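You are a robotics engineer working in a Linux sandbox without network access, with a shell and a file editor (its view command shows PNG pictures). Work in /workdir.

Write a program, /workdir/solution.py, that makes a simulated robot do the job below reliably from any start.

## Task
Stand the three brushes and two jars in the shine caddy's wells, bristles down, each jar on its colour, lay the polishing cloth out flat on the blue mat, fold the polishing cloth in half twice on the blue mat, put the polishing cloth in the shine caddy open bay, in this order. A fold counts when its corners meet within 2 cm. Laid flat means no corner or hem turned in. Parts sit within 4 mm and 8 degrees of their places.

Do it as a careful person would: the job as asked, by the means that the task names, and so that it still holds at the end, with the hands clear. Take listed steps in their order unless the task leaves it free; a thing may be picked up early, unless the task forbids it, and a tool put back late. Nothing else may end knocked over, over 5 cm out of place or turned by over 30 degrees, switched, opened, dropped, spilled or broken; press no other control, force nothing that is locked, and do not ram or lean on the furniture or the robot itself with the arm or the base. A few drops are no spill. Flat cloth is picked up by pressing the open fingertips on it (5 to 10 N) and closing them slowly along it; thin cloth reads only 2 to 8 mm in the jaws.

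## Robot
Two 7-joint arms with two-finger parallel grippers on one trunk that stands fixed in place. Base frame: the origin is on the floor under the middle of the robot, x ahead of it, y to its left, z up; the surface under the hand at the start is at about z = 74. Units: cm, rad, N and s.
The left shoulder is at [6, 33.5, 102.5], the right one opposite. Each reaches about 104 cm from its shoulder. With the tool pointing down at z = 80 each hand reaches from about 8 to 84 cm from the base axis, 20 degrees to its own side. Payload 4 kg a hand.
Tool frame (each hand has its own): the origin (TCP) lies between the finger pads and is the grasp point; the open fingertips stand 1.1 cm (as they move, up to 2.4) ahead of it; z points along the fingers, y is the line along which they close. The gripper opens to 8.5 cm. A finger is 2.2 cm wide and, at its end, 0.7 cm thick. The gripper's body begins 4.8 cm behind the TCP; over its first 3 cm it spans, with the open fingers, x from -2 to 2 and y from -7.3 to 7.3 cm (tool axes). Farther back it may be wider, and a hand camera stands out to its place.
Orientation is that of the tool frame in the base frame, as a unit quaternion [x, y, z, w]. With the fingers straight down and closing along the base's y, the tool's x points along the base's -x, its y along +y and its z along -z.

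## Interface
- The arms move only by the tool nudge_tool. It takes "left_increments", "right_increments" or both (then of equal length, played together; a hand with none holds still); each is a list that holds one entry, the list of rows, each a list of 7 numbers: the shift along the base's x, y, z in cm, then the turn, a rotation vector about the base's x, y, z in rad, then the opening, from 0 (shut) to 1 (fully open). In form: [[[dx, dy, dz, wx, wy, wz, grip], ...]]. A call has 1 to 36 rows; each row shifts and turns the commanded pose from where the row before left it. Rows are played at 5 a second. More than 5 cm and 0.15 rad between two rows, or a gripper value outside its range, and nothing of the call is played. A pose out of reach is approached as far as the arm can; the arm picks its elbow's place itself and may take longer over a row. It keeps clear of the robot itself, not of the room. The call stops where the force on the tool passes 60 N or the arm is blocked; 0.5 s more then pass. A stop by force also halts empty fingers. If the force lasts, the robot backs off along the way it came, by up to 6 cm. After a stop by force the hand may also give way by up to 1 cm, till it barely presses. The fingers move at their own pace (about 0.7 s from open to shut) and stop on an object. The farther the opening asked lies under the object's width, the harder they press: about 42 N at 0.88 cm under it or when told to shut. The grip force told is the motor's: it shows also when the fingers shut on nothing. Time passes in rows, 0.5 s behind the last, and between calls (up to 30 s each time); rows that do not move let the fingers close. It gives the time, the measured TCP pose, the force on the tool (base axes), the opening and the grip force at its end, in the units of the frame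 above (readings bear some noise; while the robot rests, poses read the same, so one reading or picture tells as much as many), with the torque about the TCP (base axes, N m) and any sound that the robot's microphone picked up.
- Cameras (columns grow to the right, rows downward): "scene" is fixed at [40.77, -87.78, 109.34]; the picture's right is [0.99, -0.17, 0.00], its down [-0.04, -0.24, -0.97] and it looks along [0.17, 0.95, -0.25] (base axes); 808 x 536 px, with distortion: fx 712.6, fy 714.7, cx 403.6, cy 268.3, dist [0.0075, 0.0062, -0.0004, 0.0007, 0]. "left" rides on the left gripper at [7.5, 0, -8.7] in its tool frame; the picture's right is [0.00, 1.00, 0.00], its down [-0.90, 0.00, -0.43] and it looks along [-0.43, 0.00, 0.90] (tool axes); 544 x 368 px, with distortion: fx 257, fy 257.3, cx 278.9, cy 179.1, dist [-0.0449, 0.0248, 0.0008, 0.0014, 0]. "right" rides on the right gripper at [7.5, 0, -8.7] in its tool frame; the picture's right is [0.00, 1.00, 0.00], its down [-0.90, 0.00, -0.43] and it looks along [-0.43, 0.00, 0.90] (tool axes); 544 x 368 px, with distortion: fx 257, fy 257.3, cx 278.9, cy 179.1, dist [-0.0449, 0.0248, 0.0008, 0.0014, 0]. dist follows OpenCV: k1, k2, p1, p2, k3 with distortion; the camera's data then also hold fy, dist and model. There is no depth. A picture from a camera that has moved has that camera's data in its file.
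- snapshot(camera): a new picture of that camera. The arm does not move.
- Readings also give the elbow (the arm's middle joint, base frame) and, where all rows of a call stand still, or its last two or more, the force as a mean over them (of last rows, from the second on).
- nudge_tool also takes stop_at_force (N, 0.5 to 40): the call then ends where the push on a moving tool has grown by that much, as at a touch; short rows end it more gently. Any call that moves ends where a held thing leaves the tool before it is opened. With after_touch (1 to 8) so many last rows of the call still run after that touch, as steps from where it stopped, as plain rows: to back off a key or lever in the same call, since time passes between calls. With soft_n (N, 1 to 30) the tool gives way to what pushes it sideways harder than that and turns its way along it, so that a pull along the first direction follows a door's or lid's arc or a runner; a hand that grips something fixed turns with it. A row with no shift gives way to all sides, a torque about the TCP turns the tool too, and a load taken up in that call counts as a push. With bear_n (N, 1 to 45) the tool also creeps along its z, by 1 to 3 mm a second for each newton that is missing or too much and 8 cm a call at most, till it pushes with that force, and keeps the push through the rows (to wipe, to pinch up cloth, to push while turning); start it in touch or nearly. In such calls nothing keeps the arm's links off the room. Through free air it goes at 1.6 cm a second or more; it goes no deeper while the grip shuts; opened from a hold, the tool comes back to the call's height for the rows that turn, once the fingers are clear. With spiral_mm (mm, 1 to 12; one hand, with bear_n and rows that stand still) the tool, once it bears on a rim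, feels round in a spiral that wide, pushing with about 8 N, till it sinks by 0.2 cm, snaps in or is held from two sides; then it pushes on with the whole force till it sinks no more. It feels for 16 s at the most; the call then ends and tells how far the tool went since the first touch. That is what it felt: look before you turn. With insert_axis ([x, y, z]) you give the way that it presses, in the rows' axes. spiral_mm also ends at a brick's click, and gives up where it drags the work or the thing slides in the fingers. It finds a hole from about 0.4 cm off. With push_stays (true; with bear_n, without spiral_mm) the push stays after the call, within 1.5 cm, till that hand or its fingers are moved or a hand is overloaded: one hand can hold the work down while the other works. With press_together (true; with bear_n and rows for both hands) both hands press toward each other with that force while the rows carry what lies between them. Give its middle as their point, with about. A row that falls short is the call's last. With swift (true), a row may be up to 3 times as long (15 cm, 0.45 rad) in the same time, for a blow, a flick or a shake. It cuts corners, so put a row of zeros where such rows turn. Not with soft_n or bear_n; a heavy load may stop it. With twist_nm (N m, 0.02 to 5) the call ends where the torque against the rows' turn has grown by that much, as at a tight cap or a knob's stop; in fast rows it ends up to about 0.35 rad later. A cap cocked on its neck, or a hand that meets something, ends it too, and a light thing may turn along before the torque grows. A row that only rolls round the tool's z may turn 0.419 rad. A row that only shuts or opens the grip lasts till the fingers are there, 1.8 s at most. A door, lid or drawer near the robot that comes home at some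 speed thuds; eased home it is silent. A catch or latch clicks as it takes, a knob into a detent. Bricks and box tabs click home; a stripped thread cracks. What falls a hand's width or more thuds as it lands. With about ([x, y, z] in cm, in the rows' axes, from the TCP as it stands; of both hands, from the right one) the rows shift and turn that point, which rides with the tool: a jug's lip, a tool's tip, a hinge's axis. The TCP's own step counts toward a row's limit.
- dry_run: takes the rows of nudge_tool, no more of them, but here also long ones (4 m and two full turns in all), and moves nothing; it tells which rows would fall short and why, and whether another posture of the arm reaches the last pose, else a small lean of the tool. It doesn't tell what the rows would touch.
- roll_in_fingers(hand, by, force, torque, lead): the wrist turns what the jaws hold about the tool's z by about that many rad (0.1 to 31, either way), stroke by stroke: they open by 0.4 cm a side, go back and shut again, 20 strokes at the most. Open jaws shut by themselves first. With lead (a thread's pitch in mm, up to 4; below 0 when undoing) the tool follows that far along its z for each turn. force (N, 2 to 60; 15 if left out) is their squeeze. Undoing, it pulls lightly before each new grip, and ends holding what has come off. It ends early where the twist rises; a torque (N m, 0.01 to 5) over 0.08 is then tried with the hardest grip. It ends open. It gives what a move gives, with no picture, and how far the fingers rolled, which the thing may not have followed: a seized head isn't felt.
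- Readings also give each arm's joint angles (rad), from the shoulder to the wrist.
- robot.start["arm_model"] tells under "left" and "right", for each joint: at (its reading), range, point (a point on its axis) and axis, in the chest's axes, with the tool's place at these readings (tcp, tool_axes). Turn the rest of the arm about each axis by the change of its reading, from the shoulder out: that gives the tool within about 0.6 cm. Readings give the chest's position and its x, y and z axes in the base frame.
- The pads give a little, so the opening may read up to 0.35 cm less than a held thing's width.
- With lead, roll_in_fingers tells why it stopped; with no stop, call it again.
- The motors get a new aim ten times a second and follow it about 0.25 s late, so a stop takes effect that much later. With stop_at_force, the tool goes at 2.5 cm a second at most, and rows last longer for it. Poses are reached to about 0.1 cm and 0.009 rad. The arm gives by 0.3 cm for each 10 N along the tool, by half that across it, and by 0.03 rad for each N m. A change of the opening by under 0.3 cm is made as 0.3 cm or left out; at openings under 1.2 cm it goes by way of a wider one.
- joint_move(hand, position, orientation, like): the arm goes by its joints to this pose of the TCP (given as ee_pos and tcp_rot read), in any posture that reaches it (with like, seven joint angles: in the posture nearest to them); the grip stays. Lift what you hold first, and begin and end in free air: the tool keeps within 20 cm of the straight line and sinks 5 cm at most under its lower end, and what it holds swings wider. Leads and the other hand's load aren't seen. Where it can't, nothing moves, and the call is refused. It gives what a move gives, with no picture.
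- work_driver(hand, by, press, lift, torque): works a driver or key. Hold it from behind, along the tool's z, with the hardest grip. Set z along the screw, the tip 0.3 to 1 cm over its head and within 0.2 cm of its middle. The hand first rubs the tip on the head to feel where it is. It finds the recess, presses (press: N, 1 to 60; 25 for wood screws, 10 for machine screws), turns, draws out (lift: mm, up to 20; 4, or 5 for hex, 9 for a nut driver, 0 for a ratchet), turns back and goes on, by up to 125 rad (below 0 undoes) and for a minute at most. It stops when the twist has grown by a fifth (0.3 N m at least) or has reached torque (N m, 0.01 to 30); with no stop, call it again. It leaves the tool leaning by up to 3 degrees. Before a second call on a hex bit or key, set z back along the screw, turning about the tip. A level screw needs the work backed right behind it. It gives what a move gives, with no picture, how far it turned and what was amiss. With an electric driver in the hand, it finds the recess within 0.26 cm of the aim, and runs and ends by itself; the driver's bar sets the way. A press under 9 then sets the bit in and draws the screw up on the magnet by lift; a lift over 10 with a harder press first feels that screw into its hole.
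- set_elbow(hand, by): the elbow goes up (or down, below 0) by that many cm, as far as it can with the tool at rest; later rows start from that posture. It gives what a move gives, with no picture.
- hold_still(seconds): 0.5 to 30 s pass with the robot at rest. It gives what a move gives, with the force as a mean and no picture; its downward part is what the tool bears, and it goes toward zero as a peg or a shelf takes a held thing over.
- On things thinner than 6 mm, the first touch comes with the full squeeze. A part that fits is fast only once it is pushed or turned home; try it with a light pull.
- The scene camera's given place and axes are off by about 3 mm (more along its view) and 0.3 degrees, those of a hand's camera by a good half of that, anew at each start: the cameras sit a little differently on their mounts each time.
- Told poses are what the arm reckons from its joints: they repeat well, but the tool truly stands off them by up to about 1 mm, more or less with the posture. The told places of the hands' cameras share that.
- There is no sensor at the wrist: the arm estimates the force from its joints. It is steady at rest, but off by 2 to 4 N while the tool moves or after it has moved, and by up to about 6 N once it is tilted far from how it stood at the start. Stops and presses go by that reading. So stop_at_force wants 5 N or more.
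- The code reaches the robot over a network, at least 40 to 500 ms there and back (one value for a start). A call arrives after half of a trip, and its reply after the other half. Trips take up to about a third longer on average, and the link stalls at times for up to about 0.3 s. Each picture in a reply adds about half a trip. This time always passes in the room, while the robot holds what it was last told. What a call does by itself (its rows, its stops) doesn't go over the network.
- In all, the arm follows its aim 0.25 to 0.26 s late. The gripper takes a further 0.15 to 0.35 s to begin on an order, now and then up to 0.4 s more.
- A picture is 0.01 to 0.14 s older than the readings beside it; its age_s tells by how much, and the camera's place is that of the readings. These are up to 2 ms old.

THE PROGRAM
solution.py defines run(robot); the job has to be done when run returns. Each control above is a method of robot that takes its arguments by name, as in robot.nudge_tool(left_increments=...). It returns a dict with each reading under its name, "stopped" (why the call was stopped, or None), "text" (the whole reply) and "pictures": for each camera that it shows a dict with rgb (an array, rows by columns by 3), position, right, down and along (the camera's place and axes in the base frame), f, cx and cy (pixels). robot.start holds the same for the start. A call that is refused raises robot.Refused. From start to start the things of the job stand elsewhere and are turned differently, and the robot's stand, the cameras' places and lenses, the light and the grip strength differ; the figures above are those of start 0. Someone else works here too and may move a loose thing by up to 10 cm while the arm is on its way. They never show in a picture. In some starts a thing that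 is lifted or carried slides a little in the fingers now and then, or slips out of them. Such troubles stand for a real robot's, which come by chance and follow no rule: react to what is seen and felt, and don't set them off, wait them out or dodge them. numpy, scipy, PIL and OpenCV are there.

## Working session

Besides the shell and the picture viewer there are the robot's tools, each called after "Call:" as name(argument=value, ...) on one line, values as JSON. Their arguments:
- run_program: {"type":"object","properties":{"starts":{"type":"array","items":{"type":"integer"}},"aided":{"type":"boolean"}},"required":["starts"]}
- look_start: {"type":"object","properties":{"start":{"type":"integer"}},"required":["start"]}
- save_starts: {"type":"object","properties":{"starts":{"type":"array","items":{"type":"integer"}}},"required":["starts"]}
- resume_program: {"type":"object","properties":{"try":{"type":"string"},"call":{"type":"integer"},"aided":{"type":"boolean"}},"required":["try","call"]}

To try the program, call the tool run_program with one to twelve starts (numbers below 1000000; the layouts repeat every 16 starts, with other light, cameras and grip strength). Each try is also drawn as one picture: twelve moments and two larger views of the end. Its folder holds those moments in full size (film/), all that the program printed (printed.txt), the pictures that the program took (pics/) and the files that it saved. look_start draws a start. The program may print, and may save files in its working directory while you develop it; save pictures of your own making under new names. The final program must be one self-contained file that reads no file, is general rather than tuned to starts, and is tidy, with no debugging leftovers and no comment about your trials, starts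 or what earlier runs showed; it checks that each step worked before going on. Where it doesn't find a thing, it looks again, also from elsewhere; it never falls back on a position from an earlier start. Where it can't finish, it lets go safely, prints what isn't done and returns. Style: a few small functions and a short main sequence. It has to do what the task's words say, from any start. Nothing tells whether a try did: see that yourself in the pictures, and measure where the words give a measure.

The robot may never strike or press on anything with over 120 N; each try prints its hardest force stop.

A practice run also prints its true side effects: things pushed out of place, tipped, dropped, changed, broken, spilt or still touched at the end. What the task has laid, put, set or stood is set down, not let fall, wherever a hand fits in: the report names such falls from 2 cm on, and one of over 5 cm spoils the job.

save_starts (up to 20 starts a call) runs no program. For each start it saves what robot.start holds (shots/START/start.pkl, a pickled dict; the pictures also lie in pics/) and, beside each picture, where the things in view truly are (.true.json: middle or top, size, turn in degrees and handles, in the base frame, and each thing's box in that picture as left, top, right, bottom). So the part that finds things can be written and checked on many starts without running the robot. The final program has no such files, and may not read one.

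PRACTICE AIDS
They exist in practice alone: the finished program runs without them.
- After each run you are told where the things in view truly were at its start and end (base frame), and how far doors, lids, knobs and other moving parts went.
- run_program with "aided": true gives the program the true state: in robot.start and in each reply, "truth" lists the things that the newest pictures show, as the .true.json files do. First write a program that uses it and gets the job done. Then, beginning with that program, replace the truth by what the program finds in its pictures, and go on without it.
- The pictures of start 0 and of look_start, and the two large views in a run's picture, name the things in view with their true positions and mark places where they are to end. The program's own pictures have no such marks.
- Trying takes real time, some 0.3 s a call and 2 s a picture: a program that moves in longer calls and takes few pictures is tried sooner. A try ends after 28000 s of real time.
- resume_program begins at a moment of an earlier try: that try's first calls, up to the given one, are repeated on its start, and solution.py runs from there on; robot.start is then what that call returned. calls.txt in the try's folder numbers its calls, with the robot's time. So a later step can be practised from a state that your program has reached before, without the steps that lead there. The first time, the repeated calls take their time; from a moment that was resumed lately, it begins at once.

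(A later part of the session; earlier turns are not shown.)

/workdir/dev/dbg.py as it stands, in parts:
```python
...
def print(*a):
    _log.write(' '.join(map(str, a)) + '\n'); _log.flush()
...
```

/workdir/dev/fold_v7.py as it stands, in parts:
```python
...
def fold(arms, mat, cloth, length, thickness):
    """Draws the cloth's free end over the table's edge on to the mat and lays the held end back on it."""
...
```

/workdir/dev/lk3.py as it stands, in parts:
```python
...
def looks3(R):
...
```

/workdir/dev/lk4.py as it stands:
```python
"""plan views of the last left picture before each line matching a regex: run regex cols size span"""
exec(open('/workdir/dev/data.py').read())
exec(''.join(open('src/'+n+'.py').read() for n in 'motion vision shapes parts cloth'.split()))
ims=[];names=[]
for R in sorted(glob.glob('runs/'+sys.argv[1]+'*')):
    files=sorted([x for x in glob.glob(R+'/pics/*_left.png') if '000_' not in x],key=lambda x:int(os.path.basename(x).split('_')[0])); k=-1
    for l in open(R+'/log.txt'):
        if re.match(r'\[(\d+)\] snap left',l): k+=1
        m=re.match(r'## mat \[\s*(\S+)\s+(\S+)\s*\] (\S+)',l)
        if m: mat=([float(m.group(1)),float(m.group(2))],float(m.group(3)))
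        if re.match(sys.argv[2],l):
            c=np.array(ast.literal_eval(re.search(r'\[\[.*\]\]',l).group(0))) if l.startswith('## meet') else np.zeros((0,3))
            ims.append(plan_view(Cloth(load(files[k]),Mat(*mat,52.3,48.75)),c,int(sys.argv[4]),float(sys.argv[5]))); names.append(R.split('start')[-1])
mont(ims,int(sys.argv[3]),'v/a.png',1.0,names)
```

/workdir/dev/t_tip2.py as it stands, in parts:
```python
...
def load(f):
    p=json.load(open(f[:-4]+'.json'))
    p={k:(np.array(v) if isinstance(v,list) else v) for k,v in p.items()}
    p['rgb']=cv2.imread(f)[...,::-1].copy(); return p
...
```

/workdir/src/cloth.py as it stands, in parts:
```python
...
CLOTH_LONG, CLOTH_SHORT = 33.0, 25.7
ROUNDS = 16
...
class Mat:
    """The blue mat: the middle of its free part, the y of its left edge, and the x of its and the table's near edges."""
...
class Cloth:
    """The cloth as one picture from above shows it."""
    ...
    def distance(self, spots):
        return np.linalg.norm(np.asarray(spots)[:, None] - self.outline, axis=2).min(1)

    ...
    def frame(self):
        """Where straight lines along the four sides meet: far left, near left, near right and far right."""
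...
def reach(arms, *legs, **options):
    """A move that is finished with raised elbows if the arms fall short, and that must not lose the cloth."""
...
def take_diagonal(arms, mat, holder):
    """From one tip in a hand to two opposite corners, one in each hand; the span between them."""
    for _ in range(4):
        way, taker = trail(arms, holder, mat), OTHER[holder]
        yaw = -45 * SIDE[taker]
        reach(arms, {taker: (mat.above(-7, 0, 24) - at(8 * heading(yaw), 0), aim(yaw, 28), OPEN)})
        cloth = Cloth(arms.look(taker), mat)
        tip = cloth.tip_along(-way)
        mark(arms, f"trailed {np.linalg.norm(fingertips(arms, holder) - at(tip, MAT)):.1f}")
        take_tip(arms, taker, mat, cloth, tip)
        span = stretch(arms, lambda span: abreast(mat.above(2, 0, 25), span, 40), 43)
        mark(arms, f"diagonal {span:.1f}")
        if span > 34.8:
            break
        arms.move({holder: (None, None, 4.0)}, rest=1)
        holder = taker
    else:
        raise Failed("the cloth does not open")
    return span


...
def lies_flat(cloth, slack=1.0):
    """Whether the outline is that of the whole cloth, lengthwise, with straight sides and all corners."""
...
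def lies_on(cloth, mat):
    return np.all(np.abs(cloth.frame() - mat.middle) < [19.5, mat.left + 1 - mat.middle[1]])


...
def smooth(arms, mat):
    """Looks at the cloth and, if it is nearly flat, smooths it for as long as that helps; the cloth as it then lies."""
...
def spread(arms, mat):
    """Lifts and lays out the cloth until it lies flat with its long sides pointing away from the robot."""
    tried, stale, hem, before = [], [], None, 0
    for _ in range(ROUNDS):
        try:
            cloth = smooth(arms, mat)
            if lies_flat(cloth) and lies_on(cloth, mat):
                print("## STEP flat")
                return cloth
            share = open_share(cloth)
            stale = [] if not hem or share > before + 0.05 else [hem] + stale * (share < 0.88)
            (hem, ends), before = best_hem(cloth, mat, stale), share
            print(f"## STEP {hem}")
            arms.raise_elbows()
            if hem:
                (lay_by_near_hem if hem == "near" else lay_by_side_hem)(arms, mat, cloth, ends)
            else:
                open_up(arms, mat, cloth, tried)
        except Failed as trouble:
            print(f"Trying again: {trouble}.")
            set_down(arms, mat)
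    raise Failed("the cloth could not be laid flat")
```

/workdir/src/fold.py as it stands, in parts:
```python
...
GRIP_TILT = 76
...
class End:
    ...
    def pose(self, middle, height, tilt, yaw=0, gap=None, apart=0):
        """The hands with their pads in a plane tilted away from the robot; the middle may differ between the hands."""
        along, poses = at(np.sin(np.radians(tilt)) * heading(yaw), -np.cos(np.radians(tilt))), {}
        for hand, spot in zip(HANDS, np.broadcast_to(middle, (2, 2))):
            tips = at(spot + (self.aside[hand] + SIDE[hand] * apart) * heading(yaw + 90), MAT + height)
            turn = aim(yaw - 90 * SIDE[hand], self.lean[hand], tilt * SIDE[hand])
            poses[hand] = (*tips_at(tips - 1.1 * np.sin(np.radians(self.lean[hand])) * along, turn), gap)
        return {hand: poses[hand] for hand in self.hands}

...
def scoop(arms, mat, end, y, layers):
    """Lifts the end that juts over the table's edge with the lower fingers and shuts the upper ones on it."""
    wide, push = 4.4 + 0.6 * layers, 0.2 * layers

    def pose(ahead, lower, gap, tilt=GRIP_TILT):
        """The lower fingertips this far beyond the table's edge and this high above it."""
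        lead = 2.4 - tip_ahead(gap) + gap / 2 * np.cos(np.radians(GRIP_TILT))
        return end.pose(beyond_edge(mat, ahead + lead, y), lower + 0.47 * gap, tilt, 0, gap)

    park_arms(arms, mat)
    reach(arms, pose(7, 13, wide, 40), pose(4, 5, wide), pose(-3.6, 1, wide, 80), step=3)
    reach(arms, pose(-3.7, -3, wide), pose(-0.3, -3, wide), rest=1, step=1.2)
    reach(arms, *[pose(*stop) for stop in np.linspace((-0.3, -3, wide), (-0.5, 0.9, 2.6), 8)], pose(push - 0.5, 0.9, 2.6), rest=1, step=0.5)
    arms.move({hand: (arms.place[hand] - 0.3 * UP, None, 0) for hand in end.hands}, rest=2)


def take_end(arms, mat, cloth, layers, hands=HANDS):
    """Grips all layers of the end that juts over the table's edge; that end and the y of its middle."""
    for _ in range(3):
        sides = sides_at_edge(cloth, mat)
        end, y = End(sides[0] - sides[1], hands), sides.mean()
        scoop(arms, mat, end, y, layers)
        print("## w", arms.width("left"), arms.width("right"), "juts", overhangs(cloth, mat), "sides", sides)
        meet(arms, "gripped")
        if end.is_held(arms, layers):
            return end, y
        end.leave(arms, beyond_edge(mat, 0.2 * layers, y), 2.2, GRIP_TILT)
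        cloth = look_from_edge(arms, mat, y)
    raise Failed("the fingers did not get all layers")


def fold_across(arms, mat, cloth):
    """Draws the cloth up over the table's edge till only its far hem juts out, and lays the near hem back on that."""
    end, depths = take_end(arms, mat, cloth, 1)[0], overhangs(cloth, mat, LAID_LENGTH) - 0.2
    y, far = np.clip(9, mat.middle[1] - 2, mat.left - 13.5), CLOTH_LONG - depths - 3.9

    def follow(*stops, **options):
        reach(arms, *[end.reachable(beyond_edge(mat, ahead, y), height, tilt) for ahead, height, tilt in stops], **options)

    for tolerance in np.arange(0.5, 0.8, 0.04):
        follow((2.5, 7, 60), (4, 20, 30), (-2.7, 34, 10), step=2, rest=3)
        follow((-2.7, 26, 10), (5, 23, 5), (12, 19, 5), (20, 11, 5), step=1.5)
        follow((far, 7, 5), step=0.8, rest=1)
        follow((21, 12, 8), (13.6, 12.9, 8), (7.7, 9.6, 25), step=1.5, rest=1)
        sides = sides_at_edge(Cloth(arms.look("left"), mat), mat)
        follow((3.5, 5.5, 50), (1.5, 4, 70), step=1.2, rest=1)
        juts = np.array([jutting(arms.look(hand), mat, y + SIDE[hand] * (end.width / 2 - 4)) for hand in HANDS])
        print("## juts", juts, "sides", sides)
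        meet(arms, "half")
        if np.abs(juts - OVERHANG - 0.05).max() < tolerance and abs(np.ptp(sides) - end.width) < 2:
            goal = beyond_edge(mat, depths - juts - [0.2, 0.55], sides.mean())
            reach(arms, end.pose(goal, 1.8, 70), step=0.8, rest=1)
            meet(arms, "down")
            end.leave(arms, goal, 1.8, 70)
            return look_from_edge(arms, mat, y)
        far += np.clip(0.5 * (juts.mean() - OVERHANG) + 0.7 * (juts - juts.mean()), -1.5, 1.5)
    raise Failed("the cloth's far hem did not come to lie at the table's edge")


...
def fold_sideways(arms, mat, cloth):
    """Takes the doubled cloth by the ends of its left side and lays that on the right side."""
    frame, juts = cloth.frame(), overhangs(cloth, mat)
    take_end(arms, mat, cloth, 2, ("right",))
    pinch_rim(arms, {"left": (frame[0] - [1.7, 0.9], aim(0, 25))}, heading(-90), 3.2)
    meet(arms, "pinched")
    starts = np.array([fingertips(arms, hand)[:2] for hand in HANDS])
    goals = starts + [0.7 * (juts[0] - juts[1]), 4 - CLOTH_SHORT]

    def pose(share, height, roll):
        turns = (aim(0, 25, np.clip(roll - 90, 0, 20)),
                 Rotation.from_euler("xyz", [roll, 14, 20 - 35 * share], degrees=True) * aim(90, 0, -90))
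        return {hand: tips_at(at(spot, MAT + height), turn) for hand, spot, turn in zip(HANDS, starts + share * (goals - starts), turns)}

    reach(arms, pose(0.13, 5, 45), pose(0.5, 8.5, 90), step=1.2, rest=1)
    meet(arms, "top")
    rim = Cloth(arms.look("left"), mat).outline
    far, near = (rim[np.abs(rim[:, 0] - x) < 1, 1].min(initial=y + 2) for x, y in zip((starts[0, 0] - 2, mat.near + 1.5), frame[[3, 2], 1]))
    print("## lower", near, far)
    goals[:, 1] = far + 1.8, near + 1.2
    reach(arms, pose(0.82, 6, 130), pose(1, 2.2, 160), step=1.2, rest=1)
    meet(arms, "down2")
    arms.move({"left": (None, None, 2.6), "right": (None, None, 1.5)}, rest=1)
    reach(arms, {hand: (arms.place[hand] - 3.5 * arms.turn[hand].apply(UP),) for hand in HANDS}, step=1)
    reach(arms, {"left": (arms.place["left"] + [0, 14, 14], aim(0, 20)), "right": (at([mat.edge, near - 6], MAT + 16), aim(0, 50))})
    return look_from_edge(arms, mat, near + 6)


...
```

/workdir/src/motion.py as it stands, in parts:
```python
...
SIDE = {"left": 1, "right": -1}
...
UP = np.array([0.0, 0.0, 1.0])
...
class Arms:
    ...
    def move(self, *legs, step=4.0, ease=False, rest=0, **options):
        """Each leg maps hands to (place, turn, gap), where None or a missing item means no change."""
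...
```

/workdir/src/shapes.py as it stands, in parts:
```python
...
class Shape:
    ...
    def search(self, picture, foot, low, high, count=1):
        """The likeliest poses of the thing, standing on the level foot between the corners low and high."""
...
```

```bash
cd /workdir; for s in 116 115 111; do echo "== $s"; awk '/STEP fold_across/{f=1} f{print; n++} n>46{exit}' runs/108_start$s/log.txt | grep -v -E 'snap|## box|## meet' | sed -E 's/ f=\[[^]]*\]//g; s/t=[0-9.\/]+//; s/ gap=[0-9.]+//g' | cut -c1-250 | head -26; done
```

```text
== 116
## STEP fold_across
[374]  l p=[50.05, 43.1, 102.04] a=[-30, 30, 0] e=[21, 27, 141] q=[-2.8, -0.4, -2.0, 1.9, -0.9, 1.2, 1.7] r p=[50.0, -16.86, 102.02] a=[30, 30, 0] e=[11, -34, 144] q=[-0.0, 0.1, -0.3, 2.0, -0.1, 0.6, 0.3]
## untwist left [-2.838, -0.375, -1.962, 1.854, -0.941, 1.206, 1.74]
[375] 
[376]  r p=[43.76, 22.07, 78.17] a=[89, 20, -80] e=[19, 6, 114] q=[1.3, 1.3, -0.1, 1.7, 2.2, 1.4, -1.4]
[377]  r p=[47.13, 22.03, 74.29] a=[91, 19, -76] e=[22, 5, 112] q=[1.2, 1.3, -0.1, 1.6, 2.2, 1.3, -1.4]
[378]  r p=[46.47, 22.08, 76.88] a=[90, 20, -76] e=[21, 4, 114] q=[1.2, 1.3, -0.1, 1.7, 2.2, 1.3, -1.4]
[379]  r p=[46.46, 22.05, 76.56] a=[90, 19, -76] e=[21, 4, 114] q=[1.2, 1.3, -0.1, 1.7, 2.2, 1.3, -1.4]
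## w 8.52 0.24 juts [2.1 2.4] sides [24.4 -1.2]
[381]  l p=[61.38, 23.5, 83.58] a=[0, 25, 0] e=[29, 26, 137] q=[0.3, 0.6, 0.2, 1.9, 0.0, 0.2, -0.2]
[382]  l p=[61.3, 23.5, 79.98] a=[0, 25, 0] e=[32, 25, 135] q=[0.3, 0.7, 0.2, 1.9, -0.0, 0.1, -0.2]
[383]  STOP l p=[61.36, 23.4, 76.91] a=[0, 25, 0] e=[34, 24, 133] q=[0.3, 0.8, 0.2, 1.9, -0.0, 0.1, -0.2]
   touch 0.34
[384]  l p=[61.41, 21.97, 76.98] a=[0, 25, 0] e=[33, 23, 133] q=[0.4, 0.8, 0.2, 1.9, -0.0, 0.1, -0.2]
## w [0.21]
[385]  l p=[61.36, 21.82, 78.24] a=[0, 25, 0] e=[33, 23, 134] q=[0.4, 0.7, 0.2, 1.9, -0.0, 0.1, -0.2]
[387]  l p=[61.23, 11.13, 84.69] a=[0, 25, 0] e=[27, 16, 135] q=[0.7, 0.7, 0.3, 1.7, -0.1, 0.4, -0.4] r p=[46.09, 11.9, 83.22] a=[2, 76, 0] e=[28, 0, 118] q=[1.0, 1.2, -0.5, 1.8, 2.0, 1.7, -2.8]
## lower -1.0999999999999979 -1.2999999999999972
[390]  l p=[61.17, 5.81, 82.75] a=[0, 25, 14] e=[42, 26, 124] q=[0.2, 1.1, -0.9, 1.5, 1.4, 1.3, -1.5] r p=[46.21, 7.93, 81.86] a=[-9, 75, 21] e=[36, -4, 110] q=[0.8, 1.4, -0.9, 1.8, 2.2, 2.0, -3.1]
   !! ['right hand out of reach, approached as far as the arm can: row 5 (row 5: joint 6, 7 at its end (1 is at the shoulder); s']
[391] 
   !! ['left hand out of reach, approached as far as the arm can: row 1']
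[392] 
   !! ['right hand out of reach, approached as far as the arm can: row 1']
[393]  l p=[61.14, 5.04, 82.29] a=[0, 25, 15] e=[41, 25, 124] q=[0.3, 1.0, -0.9, 1.4, 1.4, 1.2, -1.5] r p=[46.21, 8.02, 81.85] a=[-9, 75, 21] e=[36, -4, 110] q=[0.8, 1.4, -0.9, 1.8, 2.2, 2.0, -3.1]
   !! ['right hand out of reach, approached as far as the arm can: row 1 (row 1: joint 6, 7 at its end (1 is at the shoulder); s']
== 115
## STEP fold_across
[262]  l p=[49.99, 43.18, 102.04] a=[-30, 30, 0] e=[21, 27, 141] q=[-2.8, -0.4, -2.0, 1.9, -0.9, 1.2, 1.8] r p=[49.97, -16.81, 101.97] a=[30, 30, 0] e=[11, -34, 144] q=[-0.1, 0.1, -0.4, 2.0, -0.1, 0.5, 0.3]
## untwist left [-2.834, -0.377, -1.953, 1.854, -0.941, 1.21, 1.752]
[263] 
[264]  r p=[43.98, 20.32, 78.17] a=[91, 19, -80] e=[-2, 8, 109] q=[1.8, 1.4, 0.6, 1.8, -1.2, -0.8, 1.3]
[265]  r p=[47.29, 20.43, 74.32] a=[90, 20, -76] e=[2, 8, 108] q=[1.7, 1.4, 0.6, 1.7, -1.1, -0.8, 1.2]
[266]  r p=[46.63, 20.45, 76.91] a=[91, 19, -76] e=[1, 8, 110] q=[1.7, 1.4, 0.6, 1.8, -1.1, -0.7, 1.3]
[267]  r p=[46.64, 20.41, 76.58] a=[91, 19, -76] e=[1, 8, 110] q=[1.7, 1.4, 0.6, 1.8, -1.1, -0.7, 1.3]
## w 8.52 0.24 juts [2.7 1.2] sides [22.9 -3.2]
[269]  l p=[61.01, 22.78, 83.57] a=[0, 25, 0] e=[29, 25, 137] q=[0.4, 0.6, 0.2, 1.9, -0.0, 0.2, -0.2]
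[270]  l p=[61.05, 22.74, 80.11] a=[0, 25, 0] e=[31, 24, 135] q=[0.4, 0.7, 0.2, 1.9, -0.0, 0.1, -0.2]
[271]  STOP l p=[60.99, 22.73, 76.98] a=[0, 25, 0] e=[34, 24, 133] q=[0.3, 0.8, 0.2, 1.9, -0.0, 0.0, -0.2]
   touch 0.41
[272]  l p=[61.07, 21.26, 77.02] a=[0, 25, 0] e=[33, 22, 133] q=[0.4, 0.8, 0.2, 1.9, -0.0, 0.1, -0.3]
## w [0.24]
[273]  l p=[61.0, 21.17, 78.28] a=[0, 25, 0] e=[32, 23, 134] q=[0.4, 0.7, 0.2, 1.9, -0.0, 0.1, -0.3]
[275]  l p=[61.49, 10.41, 84.76] a=[0, 25, 0] e=[27, 16, 135] q=[0.7, 0.7, 0.3, 1.7, -0.1, 0.4, -0.4] r p=[47.0, 10.21, 83.25] a=[3, 76, 0] e=[6, 5, 120] q=[1.6, 1.1, 0.4, 1.9, -1.4, -0.9, 0.1]
## lower -2.899999999999995 -2.9999999999999964
[278]  l p=[62.03, -1.89, 78.3] a=[0, 25, 20] e=[25, 0, 121] q=[1.1, 1.1, 0.6, 1.2, 0.0, 0.9, -0.7] r p=[47.65, -1.21, 77.02] a=[-48, 55, 66] e=[9, 7, 114] q=[1.5, 1.3, 0.3, 1.8, -1.7, -1.0, -1.1]
[280]  l p=[62.02, -1.9, 78.3] a=[0, 25, 20] e=[25, 0, 121] q=[1.1, 1.1, 0.6, 1.2, 0.0, 0.9, -0.7] r p=[47.64, -1.19, 77.02] a=[-48, 55, 66] e=[9, 7, 114] q=[1.5, 1.3, 0.3, 1.8, -1.7, -1.0, -1.1]
[281]  l p=[60.55, -2.95, 81.35] a=[0, 25, 20] e=[23, 1, 123] q=[1.1, 1.0, 0.6, 1.2, 0.1, 0.9, -0.7] r p=[44.42, -0.32, 77.81] a=[-48, 55, 66] e=[7, 7, 115] q=[1.6, 1.3, 0.3, 1.9, -1.8, -1.1, -1.1]
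[282]  l p=[60.58, 11.04, 95.34] a=[0, 20, 0] e=[23, 19, 138] q=[0.7, 0.5, 0.4, 1.5, -0.1, 0.8, -0.3] r p=[48.92, -9.05, 90.19] a=[0, 50, 0] e=[10, -10, 137] q=[1.4, 0.6, 0.8, 2.3, -0.8, -0.3, -0.0]
[283]  r p=[50.0, -16.95, 102.09] a=[30, 30, 0] e=[10, -30, 144] q=[0.8, 0.1, 0.6, 2.0, -0.4, 0.6, 0.6]
[284]  l p=[46.64, 7.57, 110.14] a=[-20, 30, 0] e=[8, 31, 144] q=[1.0, 0.1, 0.3, 1.8, 0.2, 0.8, -0.4]
## STEP fold_sideways
[287]  r p=[68.39, -17.21, 98.07] a=[0, 25, 0] e=[25, -17, 136] q=[0.7, 0.6, 0.7, 1.4, -0.5, 0.8, 0.1]
== 111
## STEP fold_across
[496]  l p=[49.84, 43.0, 102.09] a=[-30, 30, 0] e=[8, 49, 141] q=[-1.4, 0.4, -1.2, 1.9, -0.0, 0.8, 0.9] r p=[49.99, -16.97, 101.97] a=[30, 30, 0] e=[11, -34, 144] q=[-0.0, 0.1, -0.3, 2.0, -0.2, 0.5, 0.4]
## untwist left [-1.412, 0.408, -1.182, 1.861, -0.028, 0.757, 0.867]
[497] 
[498]  r p=[43.83, 21.66, 78.2] a=[90, 20, -80] e=[-2, 8, 110] q=[1.8, 1.4, 0.6, 1.7, -1.2, -0.8, 1.4]
[499]  r p=[47.1, 21.66, 74.3] a=[91, 19, -76] e=[2, 9, 108] q=[1.7, 1.4, 0.6, 1.7, -1.2, -0.8, 1.3]
[500]  r p=[46.56, 21.69, 76.88] a=[91, 19, -76] e=[2, 8, 110] q=[1.7, 1.4, 0.6, 1.7, -1.2, -0.8, 1.3]
[501]  r p=[46.53, 21.73, 76.53] a=[91, 19, -76] e=[1, 8, 110] q=[1.7, 1.4, 0.6, 1.7, -1.2, -0.8, 1.3]
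## w 8.51 0.23 juts [1.8 1.9] sides [24.1 -1.9]
[503]  l p=[61.73, 23.51, 83.61] a=[0, 25, 0] e=[30, 26, 137] q=[0.3, 0.6, 0.2, 1.9, -0.0, 0.2, -0.2]
[504]  l p=[61.73, 23.45, 80.13] a=[0, 25, 0] e=[32, 25, 135] q=[0.3, 0.7, 0.2, 1.9, -0.0, 0.1, -0.2]
[505]  STOP l p=[61.7, 23.46, 76.92] a=[0, 25, 0] e=[34, 24, 133] q=[0.3, 0.8, 0.1, 1.9, -0.0, 0.1, -0.2]
   touch 0.35
[506]  l p=[61.72, 21.95, 76.96] a=[0, 25, 0] e=[34, 23, 133] q=[0.4, 0.8, 0.2, 1.9, -0.0, 0.1, -0.2]
## w [0.21]
[507]  l p=[61.64, 21.88, 78.26] a=[0, 25, 0] e=[33, 23, 133] q=[0.4, 0.7, 0.2, 1.9, -0.0, 0.1, -0.2]
[509]  l p=[61.6, 11.03, 84.77] a=[0, 25, 0] e=[27, 16, 135] q=[0.7, 0.7, 0.3, 1.7, -0.1, 0.4, -0.4] r p=[46.37, 11.58, 83.21] a=[3, 76, 0] e=[6, 5, 120] q=[1.6, 1.1, 0.4, 1.8, -1.5, -1.0, 0.2]
## lower -1.6999999999999993 -2.1999999999999993
[512]  l p=[61.66, -1.1, 78.28] a=[0, 25, 20] e=[25, 1, 122] q=[1.1, 1.1, 0.6, 1.2, 0.0, 0.8, -0.7] r p=[46.44, 0.05, 76.91] a=[-49, 54, 66] e=[7, 8, 114] q=[1.6, 1.3, 0.4, 1.8, -1.8, -1.0, -1.1]
[514]  l p=[61.65, -1.08, 78.29] a=[0, 25, 20] e=[25, 1, 122] q=[1.1, 1.1, 0.6, 1.2, 0.0, 0.8, -0.7] r p=[46.43, 0.06, 76.93] a=[-49, 54, 66] e=[7, 8, 114] q=[1.6, 1.3, 0.4, 1.8, -1.8, -1.0, -1.1]
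[515]  l p=[60.15, -2.21, 81.36] a=[0, 25, 20] e=[23, 1, 124] q=[1.1, 1.0, 0.6, 1.2, 0.1, 0.9, -0.7] r p=[43.05, 0.94, 77.72] a=[-48, 54, 66] e=[5, 7, 115] q=[1.6, 1.3, 0.3, 1.8, -1.8, -1.0, -1.1]
[516]  l p=[60.13, 11.78, 95.34] a=[0, 20, 0] e=[23, 20, 139] q=[0.7, 0.5, 0.4, 1.6, -0.1, 0.8, -0.3] r p=[48.8, -7.73, 90.22] a=[0, 50, 0] e=[8, -8, 137] q=[1.5, 0.6, 0.8, 2.3, -0.9, -0.3, 0.0]
[517]  r p=[49.97, -17.07, 102.11] a=[30, 30, 0] e=[10, -30, 144] q=[0.9, 0.1, 0.7, 2.0, -0.4, 0.6, 0.6]
[518]  l p=[46.66, 8.82, 110.09] a=[-20, 30, 0] e=[8, 32, 144] q=[0.9, 0.0, 0.3, 1.8, 0.2, 0.8, -0.3]
## STEP fold_sideways
[521]  r p=[64.42, -18.78, 98.02] a=[0, 25, 0] e=[22, -17, 138] q=[0.8, 0.6, 0.8, 1.6, -0.5, 0.8, 0.1]
```

```bash
cd /workdir; for d in runs/107* runs/108*; do s=${d##*start}; grep -B3 -E '^## meet (top|down2)' $d/log.txt | grep -E '^\[[0-9]+\] t=' | sed -E 's/.* r p=/p=/; s/ f=\[[^]]*\]//g; s/ gap=[0-9.]+//g' | tr '\n' '|' | sed "s/^/$s /" | cut -c1-220; echo; done
```

```text
44 p=[45.05, 9.97, 83.23] a=[2, 76, 0] e=[5, 5, 120] q=[1.6, 1.1, 0.4, 1.9, -1.5, -1.0, 0.1]|p=[43.87, -0.98, 76.9] a=[-48, 54, 66] e=[5, 7, 114] q=[1.6, 1.3, 0.4, 1.9, -1.8, -1.0, -1.1]|p=[45.73, 9.68, 83.18] a=[3, 76, 

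45 p=[45.85, 9.56, 83.25] a=[2, 76, 0] e=[6, 5, 120] q=[1.6, 1.1, 0.4, 1.9, -1.5, -1.0, 0.1]|p=[45.39, -1.63, 76.95] a=[-49, 54, 66] e=[7, 7, 114] q=[1.5, 1.3, 0.3, 1.9, -1.7, -1.0, -1.2]|

46 p=[45.94, 7.22, 83.22] a=[2, 76, 0] e=[7, 5, 121] q=[1.6, 1.1, 0.3, 2.0, -1.4, -1.0, 0.0]|p=[45.7, -3.49, 76.89] a=[-48, 55, 66] e=[10, 7, 115] q=[1.5, 1.3, 0.3, 1.9, -1.7, -1.1, -1.2]|

47 p=[45.74, 11.48, 83.2] a=[2, 76, -1] e=[5, 5, 120] q=[1.6, 1.1, 0.4, 1.8, -1.5, -0.9, 0.2]|p=[45.39, 0.17, 76.92] a=[-48, 54, 65] e=[5, 8, 114] q=[1.6, 1.3, 0.4, 1.8, -1.8, -1.0, -1.1]|

48 p=[45.98, 6.39, 83.19] a=[2, 76, 0] e=[6, 5, 121] q=[1.6, 1.1, 0.4, 2.0, -1.4, -1.0, -0.0]|p=[45.73, -4.74, 76.93] a=[-49, 54, 66] e=[9, 7, 115] q=[1.5, 1.3, 0.3, 2.0, -1.6, -1.0, -1.3]|

49 p=[46.06, 7.0, 83.23] a=[3, 76, -1] e=[6, 5, 121] q=[1.6, 1.1, 0.4, 2.0, -1.4, -1.0, 0.0]|p=[45.7, -3.85, 76.86] a=[-48, 54, 65] e=[9, 7, 115] q=[1.5, 1.3, 0.3, 1.9, -1.7, -1.0, -1.2]|

50 p=[45.24, 9.11, 83.26] a=[3, 76, 0] e=[5, 5, 120] q=[1.6, 1.1, 0.4, 1.9, -1.5, -1.0, 0.1]|p=[44.02, -2.64, 76.93] a=[-49, 54, 65] e=[6, 7, 115] q=[1.6, 1.3, 0.3, 1.9, -1.8, -1.0, -1.2]|p=[45.93, 7.54, 83.2] a=[2, 75, 

51 p=[46.54, 10.18, 83.11] a=[2, 76, 0] e=[5, 5, 120] q=[1.6, 1.1, 0.4, 1.9, -1.5, -0.9, 0.1]|p=[46.75, -1.11, 76.82] a=[-49, 53, 65] e=[8, 7, 114] q=[1.5, 1.3, 0.4, 1.9, -1.7, -1.0, -1.2]|

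52 p=[45.97, 11.29, 83.22] a=[2, 76, -1] e=[5, 5, 120] q=[1.6, 1.1, 0.4, 1.8, -1.5, -0.9, 0.2]|p=[45.66, 0.41, 76.96] a=[-49, 54, 65] e=[6, 8, 114] q=[1.6, 1.3, 0.4, 1.8, -1.8, -1.0, -1.1]|


54 p=[45.35, 8.38, 83.22] a=[2, 77, 0] e=[6, 5, 120] q=[1.6, 1.1, 0.4, 1.9, -1.4, -1.0, 0.0]|p=[44.5, -3.23, 76.89] a=[-49, 54, 66] e=[8, 7, 115] q=[1.5, 1.3, 0.3, 1.9, -1.7, -1.0, -1.2]|

55 p=[46.04, 7.15, 83.07] a=[2, 77, 0] e=[6, 5, 120] q=[1.6, 1.1, 0.4, 2.0, -1.4, -1.0, 0.0]|p=[45.68, -3.74, 76.76] a=[-48, 55, 66] e=[9, 7, 114] q=[1.5, 1.3, 0.3, 1.9, -1.7, -1.1, -1.2]|

108 p=[46.46, 8.83, 83.26] a=[3, 76, -1] e=[6, 5, 120] q=[1.6, 1.1, 0.4, 1.9, -1.4, -1.0, 0.1]|p=[46.55, -2.59, 76.93] a=[-49, 54, 65] e=[8, 7, 115] q=[1.5, 1.3, 0.3, 1.9, -1.7, -1.0, -1.2]|


110 p=[46.59, 7.89, 83.21] a=[3, 76, 0] e=[6, 5, 120] q=[1.6, 1.1, 0.4, 1.9, -1.4, -1.0, 0.0]|p=[46.63, -3.59, 76.88] a=[-49, 54, 66] e=[10, 7, 115] q=[1.5, 1.3, 0.3, 1.9, -1.6, -1.0, -1.3]|

111 p=[46.37, 11.58, 83.21] a=[3, 76, 0] e=[6, 5, 120] q=[1.6, 1.1, 0.4, 1.8, -1.5, -1.0, 0.2]|p=[46.44, 0.05, 76.91] a=[-49, 54, 66] e=[7, 8, 114] q=[1.6, 1.3, 0.4, 1.8, -1.8, -1.0, -1.1]|

112 p=[46.44, 7.33, 83.29] a=[2, 76, 0] e=[6, 5, 120] q=[1.6, 1.1, 0.4, 2.0, -1.4, -1.0, 0.0]|p=[46.52, -4.17, 76.92] a=[-49, 53, 66] e=[9, 7, 115] q=[1.5, 1.3, 0.3, 2.0, -1.6, -1.0, -1.3]|

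113 p=[46.62, 6.4, 83.22] a=[3, 76, 0] e=[7, 5, 120] q=[1.6, 1.1, 0.4, 2.0, -1.4, -1.0, -0.0]|p=[46.77, -5.1, 76.83] a=[-49, 54, 66] e=[11, 7, 115] q=[1.5, 1.3, 0.3, 2.0, -1.6, -1.1, -1.3]|

114 p=[46.74, 6.86, 83.24] a=[3, 76, 0] e=[7, 5, 121] q=[1.6, 1.1, 0.4, 2.0, -1.4, -1.0, 0.0]|p=[46.86, -4.77, 76.87] a=[-49, 53, 66] e=[11, 7, 115] q=[1.5, 1.3, 0.3, 2.0, -1.6, -1.1, -1.3]|

115 p=[47.0, 10.21, 83.25] a=[3, 76, 0] e=[6, 5, 120] q=[1.6, 1.1, 0.4, 1.9, -1.4, -0.9, 0.1]|p=[47.65, -1.21, 77.02] a=[-48, 55, 66] e=[9, 7, 114] q=[1.5, 1.3, 0.3, 1.8, -1.7, -1.0, -1.1]|

116 p=[46.09, 11.9, 83.22] a=[2, 76, 0] e=[28, 0, 118] q=[1.0, 1.2, -0.5, 1.8, 2.0, 1.7, -2.8]|

117 p=[46.53, 8.45, 83.21] a=[3, 76, 0] e=[6, 5, 120] q=[1.6, 1.1, 0.4, 1.9, -1.4, -1.0, 0.1]|p=[46.4, -3.32, 76.87] a=[-49, 54, 66] e=[9, 7, 114] q=[1.5, 1.3, 0.3, 1.9, -1.7, -1.0, -1.2]|

118 p=[46.62, 7.61, 83.23] a=[2, 76, 0] e=[7, 5, 121] q=[1.6, 1.1, 0.4, 2.0, -1.4, -1.0, 0.0]|p=[46.74, -4.18, 76.9] a=[-49, 54, 66] e=[10, 7, 115] q=[1.5, 1.3, 0.3, 1.9, -1.6, -1.1, -1.3]|

119 p=[46.36, 7.3, 83.28] a=[2, 76, 0] e=[7, 5, 121] q=[1.6, 1.1, 0.3, 2.0, -1.4, -1.0, 0.0]|p=[46.56, -4.07, 76.9] a=[-49, 54, 65] e=[11, 7, 115] q=[1.5, 1.3, 0.3, 1.9, -1.6, -1.1, -1.2]|
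```

```bash
cd /workdir; cat > dev/t_corn2.py <<'E'
import sys; sys.argv=sys.argv[:1]+['x']
exec(open('/workdir/dev/lk3.py').read().split("if __name__")[0])
np.set_printoptions(precision=1,suppress=True,linewidth=200,formatter={'float':lambda v:'%4.1f'%v})
A={'folded':[],'rest':[],'bay':[]}
for R in sorted(glob.glob('runs/107*')+glob.glob('runs/108*')):
    L=looks3(R); lines=open(R+'/log.txt').read().split('\n'); k=-1
    for i,l in enumerate(lines):
        if l.startswith('## look'): k+=1
        if l.startswith('## STEP flat'):
            n,f,c,o,mat,step=L[k]
            cl=Cloth(load(f),Mat(*mat,52.3,48.75)); fr=cl.frame()
            idx=[np.argmin(np.linalg.norm(c[:,:2]-p,axis=1)) for p in fr]
            S={}
            for m in lines[i+1:]:
                if m.startswith('## STEP flat'): break
                mm=re.match(r'## meet (folded|rest|bay) ',m)
                if mm and '[[' in m: S[mm.group(1)]=np.array(ast.literal_eval(re.search(r'\[\[.*\]\]',m).group(0)))[idx]
            print(R[-3:],cl.distance(fr),end=' ')
            if 'bay' in S and np.ptp(S['bay'],axis=0).max()<4:
                for key in A: A[key].append(S[key]-S[key][3])
                print('bay rel FR: FL,NL,NR',*(S['bay']-S['bay'][3])[:3],end='')
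            print()
for key in A:
    a=np.array(A[key]); print(key,'median',*np.median(a,0)[:3],'sd',*a.std(0)[:3])
E
python3 dev/t_corn2.py; for s in 108 110 112 115; do grep -B3 -E '^## meet laid' runs/108_start$s/log.txt | grep -E '^\[[0-9]+\] t=' | sed -E 's/ f=\[[^]]*\]//g; s/ gap=[0-9.]+//g; s/t=[0-9.\/]+//' | cut -c1-250; done
```

```text
t44 [ 0.0  0.1  0.0  0.2] 
t44 [ 0.9  0.6  0.9  0.1] 
t44 [ 0.4  0.1  0.2  0.3] bay rel FR: FL,NL,NR [-0.3  0.5  1.5] [ 0.3 -0.2  0.5] [ 0.3 -0.1  0.3]
t45 [ 0.3  0.1  0.0  0.2] bay rel FR: FL,NL,NR [-0.3  0.4  0.8] [-0.1  0.2  0.1] [ 1.0 -0.5  0.1]
t46 [ 0.2  0.3  0.0  0.1] 
t47 [ 0.8  0.1  0.8  0.0] bay rel FR: FL,NL,NR [-1.6  2.1 -0.5] [-0.4  2.0 -0.1] [ 1.2  0.6 -0.1]
t48 [ 0.7  0.4  0.2  0.0] bay rel FR: FL,NL,NR [ 0.1  0.2  0.6] [-0.4  0.0  0.0] [ 0.7 -0.4  0.2]
t49 [ 0.4  0.4  0.2  0.1] bay rel FR: FL,NL,NR [ 0.4  0.1  0.7] [ 0.6 -0.5  0.7] [ 1.0 -0.3  0.6]
t50 [ 0.2  0.1  0.0  0.4] 
t50 [ 1.2  0.3  0.6  0.4] 
t50 [ 0.4  0.2  0.8  0.2] bay rel FR: FL,NL,NR [ 1.0  0.4  0.7] [ 0.6 -0.2  0.5] [ 1.6  1.2  0.1]
t51 [ 0.2  0.6  0.3  0.1] bay rel FR: FL,NL,NR [ 1.4 -0.6  1.0] [ 0.5 -0.4  0.7] [ 0.9 -0.5  0.5]
t52 [ 0.1  0.5  0.3  0.2] bay rel FR: FL,NL,NR [ 0.4 -0.4  0.7] [ 0.8 -0.3  0.3] [ 1.1 -0.3  0.1]
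t54 [ 0.5  0.3  0.4  0.3] bay rel FR: FL,NL,NR [-0.7  0.5  0.9] [-0.7  0.0  0.5] [ 1.5 -0.6  0.2]
t55 [ 0.4  0.0  0.8  0.2] bay rel FR: FL,NL,NR [ 0.5  1.2  1.7] [-0.5  0.6  0.6] [ 0.9 -0.2  0.5]
108 [ 0.6  0.2  0.4  0.2] bay rel FR: FL,NL,NR [ 1.1  0.0  0.7] [ 0.5 -0.1  0.5] [ 0.8 -0.4  0.5]
110 [ 1.0  0.5  0.3  0.1] bay rel FR: FL,NL,NR [ 1.1  0.1  1.6] [ 0.7 -0.5  0.7] [ 1.0  0.1  0.2]
111 [ 0.2  0.5  0.4  0.2] 
111 [ 0.5  1.1  0.0  0.2] bay rel FR: FL,NL,NR [ 1.6 -0.2  0.7] [ 2.5  1.0  0.5] [ 1.2 -0.5  0.6]
112 [ 0.6  0.2  0.3  0.1] bay rel FR: FL,NL,NR [ 0.2 -0.4  0.8] [ 1.0 -1.1  0.0] [ 0.7  0.5  0.2]
113 [ 0.6  0.3  0.2  0.1] bay rel FR: FL,NL,NR [ 0.3  0.4  0.6] [ 0.9 -0.5  0.6] [ 0.4  0.0  0.3]
114 [ 0.4  0.1  0.5  0.4] bay rel FR: FL,NL,NR [ 1.6 -0.6  0.8] [ 1.1 -0.8  0.4] [ 1.3  1.2  0.7]
115 [ 0.1  0.2  0.2  0.8] bay rel FR: FL,NL,NR [ 1.8  0.0  1.4] [ 1.0 -0.5  0.8] [ 0.0 -0.6  0.2]
116 [ 0.4  0.4  0.2  0.1] 
117 [ 0.2  0.2  0.4  0.1] bay rel FR: FL,NL,NR [ 0.6  0.1  1.4] [ 0.4 -0.1  0.5] [ 0.2 -0.5  0.3]
118 [ 0.9  0.2  0.2  0.1] bay rel FR: FL,NL,NR [ 0.4  0.6  0.7] [ 0.4 -0.6  0.5] [-0.2 -0.1  0.2]
119 [ 0.2  0.1  0.9  0.2] bay rel FR: FL,NL,NR [ 1.4 -0.5  0.6] [ 1.0 -1.0  0.0] [ 1.5  1.9  0.2]
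folded median [-0.3  0.1  1.3] [-0.3  0.0  0.9] [ 0.3  0.0  0.8] sd [ 0.6  0.6  0.7] [ 0.6  0.7  0.5] [ 0.5  0.7  0.4]
rest median [ 0.1  0.3  0.7] [-0.1 -0.0  0.5] [ 0.4 -0.0 -0.1] sd [ 0.7  0.7  0.6] [ 0.4  0.7  0.6] [ 0.3  0.7  0.4]
bay median [ 0.4  0.1  0.8] [ 0.5 -0.3  0.5] [ 1.0 -0.3  0.2] sd [ 0.8  0.6  0.5] [ 0.7  0.7  0.3] [ 0.5  0.7  0.2]
[325]  l p=[55.95, 15.88, 77.65] a=[-90, 48, 28] e=[34, 62, 114] q=[-0.8, 1.3, -1.0, 2.0, 0.2, 0.1, 2.0] r p=[56.1, 4.57, 77.86] a=[90, 18, -28] e=[30, -14, 131] q=[0.7, 0.8, 0.0, 1.8, 0.1, -0.1, 0.9]
[335]  l p=[58.27, -16.32, 78.97] a=[-90, 48, 28] e=[45, 30, 119] q=[0.1, 1.2, -0.8, 1.6, 0.1, -0.2, 1.5] r p=[58.4, -27.64, 79.31] a=[90, 18, -28] e=[32, -48, 132] q=[-0.5, 0.8, -0.6, 2.1, -0.1, -0.1, 2.0]
[368]  l p=[55.89, 10.87, 77.78] a=[-90, 48, 28] e=[38, 58, 114] q=[-0.6, 1.3, -1.0, 2.0, 0.4, -0.0, 1.7] r p=[55.96, -0.1, 78.0] a=[89, 18, -28] e=[31, -18, 132] q=[0.6, 0.8, -0.0, 1.9, 0.1, -0.1, 0.9]
[378]  l p=[58.36, -21.62, 78.95] a=[-90, 48, 28] e=[43, 23, 119] q=[0.3, 1.2, -0.7, 1.5, 0.3, -0.2, 1.2] r p=[58.46, -32.6, 79.22] a=[89, 18, -28] e=[30, -52, 131] q=[-0.7, 0.8, -0.6, 2.0, -0.0, 0.0, 2.0]
[339]  l p=[55.83, 14.57, 77.68] a=[-90, 48, 28] e=[35, 61, 114] q=[-0.7, 1.3, -1.0, 2.0, 0.2, 0.0, 1.9] r p=[55.65, 3.24, 77.89] a=[90, 18, -28] e=[30, -14, 132] q=[0.7, 0.8, 0.1, 1.9, 0.2, -0.1, 0.8]
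[349]  l p=[56.11, -11.2, 79.01] a=[-97, 48, 28] e=[45, 37, 116] q=[-0.1, 1.2, -0.9, 1.7, 0.2, -0.1, 1.6] r p=[54.37, -22.37, 79.32] a=[83, 18, -28] e=[32, -38, 135] q=[-0.2, 0.7, -0.3, 2.2, 0.0, -0.3, 1.4]
[298]  l p=[55.87, 21.23, 77.65] a=[-90, 48, 28] e=[30, 66, 112] q=[-0.9, 1.4, -1.1, 1.9, 0.4, 0.2, 1.9] r p=[55.93, 9.37, 77.9] a=[90, 18, -28] e=[29, -11, 130] q=[0.8, 0.8, 0.1, 1.7, 0.2, 0.0, 0.7]
[308]  l p=[58.15, -10.7, 79.24] a=[-90, 48, 28] e=[44, 34, 120] q=[-0.0, 1.2, -0.8, 1.7, 0.3, -0.2, 1.3] r p=[58.44, -22.61, 79.67] a=[91, 18, -27] e=[33, -43, 133] q=[-0.3, 0.8, -0.5, 2.0, 0.0, -0.1, 1.7]
```

```bash
cd /workdir; for f in motion parts cloth fold; do cp src/$f.py dev/${f}_v13.py; done; python3 - <<'E'
import re
p='/workdir/src/fold.py'; s=open(p).read()
def rep(a,b):
    global s
    assert s.count(a)==1,(a,s.count(a)); s=s.replace(a,b)
rep("(self.aside[hand] + SIDE[hand] * apart)","(self.aside[hand] + np.sign(self.aside[hand]) * apart)")
rep('''    """Lifts the end that juts over the table's edge with the lower fingers and shuts the upper ones on it."""
    wide, push = 4.4 + 0.6 * layers, 0.2 * layers

    def pose(ahead, lower, gap, tilt=GRIP_TILT):''','''    """Lifts the end that juts over the table's edge with the lower fingers, strokes out its corners and grips it."""
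    wide, push = 4.4 + 0.6 * layers, 0.2 * layers

    def pose(ahead, lower, gap, tilt=GRIP_TILT, inset=2.6 * (layers < 4)):''')
rep("lower + 0.47 * gap, tilt, 0, gap)","lower + 0.47 * gap, tilt, 0, gap, -inset)")
rep('''    arms.move({hand: (arms.place[hand] - 0.3 * UP, None, 0) for hand in end.hands}, rest=2)
''','''    arms.move({hand: (arms.place[hand] - 0.3 * UP, None, 0.5 + 0.2 * layers) for hand in end.hands}, rest=2)
    reach(arms, {hand: (place,) for hand, (place, _, _) in pose(push - 0.5, 0.6, 2.6, inset=0).items()}, step=0.5, rest=1)
    arms.move({hand: (None, None, 0) for hand in end.hands}, rest=2)
''')
rep("y, far = np.clip(9, mat.middle[1] - 2, mat.left - 13.5),","y, far = min(9, mat.left - 13.5),")
rep("depths - juts - [0.2, 0.55]","depths - juts - [0.25, 0.75]")
rep("goals = starts + [0.7 * (juts[0] - juts[1]), 4 - CLOTH_SHORT]","goals = starts + [0.7 * (juts[0] - juts[1]) - 0.45, 4 - CLOTH_SHORT]")
rep('''    for _ in range(3):
        cloth = spread(arms, mat)''','''    for _ in range(4):
        cloth = spread(arms, mat)''')
open(p,'w').write(s)
p='/workdir/src/cloth.py'; s=open(p).read()
rep('''    for _ in range(ROUNDS):
        try:
            cloth = smooth(arms, mat)
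            if lies_flat(cloth) and lies_on(cloth, mat):''','''    for corner_slack in np.linspace(0.75, 1.5, ROUNDS):
        try:
            cloth = smooth(arms, mat)
            if lies_flat(cloth) and lies_on(cloth, mat) and cloth.distance(cloth.frame()).max() < corner_slack:''')
open(p,'w').write(s)
E
for s in 111 116 119; do echo "== $s"; grep -E '^## (trailed|diagonal|STEP|edge|w |doubts|took)|^Trying' runs/108_start$s/log.txt | awk '/parts done/{f=1} f' | tr '\n' ';' | sed 's/## //g' | cut -c1-1500; echo; done
```

```text
== 111
STEP parts done;doubts 10.3 12.4 15.5 [];STEP None;w l 0.23;trailed 31.1;w r 0.23;diagonal 35.3;w r 0.16;took corner;edge 17.9;doubts 1.9 5.6 4.4 [];STEP near;w l 0.0;w l 0.21;w r 0.21;took near 19.7;STEP pat;STEP centre;STEP flat;w 0.16 0.12 juts [1.1 0.8] sides [26.2  0.1];Trying again: the cloth slipped out of the fingers.;doubts 12.1 4.2 5.0 [];STEP None;Trying again: the hands cannot get there.;doubts 12.0 4.1 4.9 [];STEP None;w l 0.21;trailed 28.9;w r 0.16;diagonal 35.7;w l 0.21;took corner;edge 15.3;doubts 2.5 2.4 3.1 [];STEP left;w r 0.28;w l 0.23;took side 27.7;doubts 2.8 3.6 1.5 ['left'];STEP right;w r 0.28;w l 0.23;took side 28.4;doubts 2.6 1.9 1.5 [];STEP right;w r 0.28;w l 0.28;took side 28.9;doubts 2.8 1.6 1.9 ['right'];STEP left;w r 0.0;w r 0.21;w l 0.21;took side 27.1;STEP pat;STEP flat;w 0.16 0.21 juts [1.8 0.9] sides [24.4 -1.5];STEP fold_across;w 8.51 0.23 juts [1.8 1.9] sides [24.1 -1.9];w [0.21];STEP fold_sideways;w 0.48 0.39 juts [2.6 1.9] sides [10.9 -2.4];w 0.44 0.39;STEP done;

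== 116
STEP parts done;doubts 11.8 12.2 16.8 [];STEP None;w r 0.27;trailed 28.9;w l 0.15;Trying again: the cloth slipped out of the fingers.;doubts 14.1 4.7 7.6 [];STEP None;w l 0.24;trailed 30.3;w r 0.24;diagonal 26.2;trailed 27.1;w l 0.0;w l 0.39;diagonal 28.3;trailed 29.6;w r 0.24;diagonal 28.8;trailed 28.6;w l 0.27;diagonal 31.7;Trying again: the cloth does not open.;doubts 12.8 9.2 10.5 [];STEP None;w l 0.36;trailed 20.9;w r 0.39;diagonal 31.6;trailed 31.3;w l 0.33;diagonal 38.5;w l 0.21;took corner;edge 18.2;doubts 2.6 2.2 5.3 [];STEP left;w r 0.21;w l 0.21;took side 28.1;STEP pat;STEP flat;w 0.15 0.15 juts [1.4 1.6] sides [24.1 -0.4];STEP fold_across;w 8.52 0.24 juts [2.1 2.4] sides [24.4 -1.2];w [0.21];Trying again: the hands cannot get there.;doubts 10.4 9.0 10.6 [];STEP None;w r 0.09;w r 0.27;trailed 23.7;w l 0.24;diagonal 22.7;trailed 27.6;w r 0.0;w r 0.24;diagonal 35.2;w r 0.15;took corner;edge 21.7;doubts 14.4 6.9 7.4 [];STEP None;w r 0.24;trailed 28.2;w l 0.24;diagonal 35.9;w l 0.15;took corner;edge 18.9;doubts 2.8 3.4 4.5 [];STEP near;w l 0.21;w r 0.21;took near 19.4;STEP pat;STEP pat;

== 119
STEP parts done;doubts 10.1 13.3 13.7 [];STEP None;w l 0.24;trailed 24.6;w r 0.24;diagonal 22.2;trailed 21.7;w l 0.12;w l 0.2;diagonal 21.8;trailed 22.8;w r 0.24;diagonal 27.0;trailed 29.4;w l 0.32;diagonal 31.7;Trying again: the cloth does not open.;doubts 9.3 8.1 11.3 [];STEP None;w l 0.24;trailed 27.3;w r 0.16;diagonal 38.7;w l 0.16;took corner;edge 22.3;doubts 5.5 1.9 7.1 [];STEP left;w r 0.16;w l 0.16;took side 28.3;doubts 2.5 2.0 3.3 [];STEP left;w r 0.2;w l 0.16;took side 28.3;STEP pat;STEP flat;w 0.16 0.16 juts [1.7 1.5] sides [ 14.3 -11.1];STEP fold_across;w 8.52 0.24 juts [2.  1.7] sides [19.8 -6. ];w [0.36];STEP fold_sideways;w 0.43 0.36 juts [2.1 1.7] sides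 [ 6.  -6.8];w 0.43 0.32;STEP done;
```

```bash
cd /workdir; grep -E '^## (look|flat\?|overhang|meet gripped|w 0)' runs/108_start111/log.txt | sed -n 8,20p | cut -c1-170; python3 dev/lk4.py 108 '## w 0.1[56] ' 6 260 44
```

```text
## flat? [67.9 13.9] [32.3 25.6 31.3 25.1] [0.3 0.4 0.3 0.1] 0.3 809
## look {} [[86.4, 26.3, 74.2], [54.5, 25.4, 74.2], [54.2, 0.5, 74.2], [86.4, 0.7, 74.5]] open 0.99 top 75.0 edges [31.9 24.9 32.2 25.6]
## flat? [70.5 13.2] [32.6 25.7 32.9 25.4] [0.3 0.5 0.4 0.2] 0.1 835
## flat? [70.5 13.2] [32.6 25.7 32.9 25.4] [0.3 0.5 0.4 0.2] 0.1 835
## overhang [-5.4 -5.2] [-5.44 -5.1 ]
## overhang [1.01 0.5 ] [ 1.16 -0.18]
## overhang [2.06 1.74] [1.17 0.94]
## w 0.16 0.12 juts [1.1 0.8] sides [26.2  0.1]
## meet gripped [[79.0, 26.5, 74.2], [48.6, 24.5, 75.9], [49.7, 0.9, 75.2], [79.2, 1.1, 74.5]] open 0.96
## look {} [[47.6, 10.8, 71.9], [75.9, 11.7, 76.4], [57.8, 8.2, 75.9], [66.0, 15.7, 74.5]] open 0.31 top 77.9 edges [28.7 18.4 11.2 19.2]
## flat? [59.9 12.4] [34.4  9.8 16.8 20. ] [3.1 3.7 0.1 0.2] 2.1 253
## look {} [[47.6, 10.8, 71.9], [75.9, 11.7, 76.4], [57.8, 8.2, 75.9], [66.0, 15.7, 74.5]] open 0.31 top 77.9 edges [28.7 18.4 11.2 19.2]
## flat? [59.9 12.4] [34.5  9.9 16.6 20.1] [3.1 3.8 0.1 0.2] 2.2 253
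```

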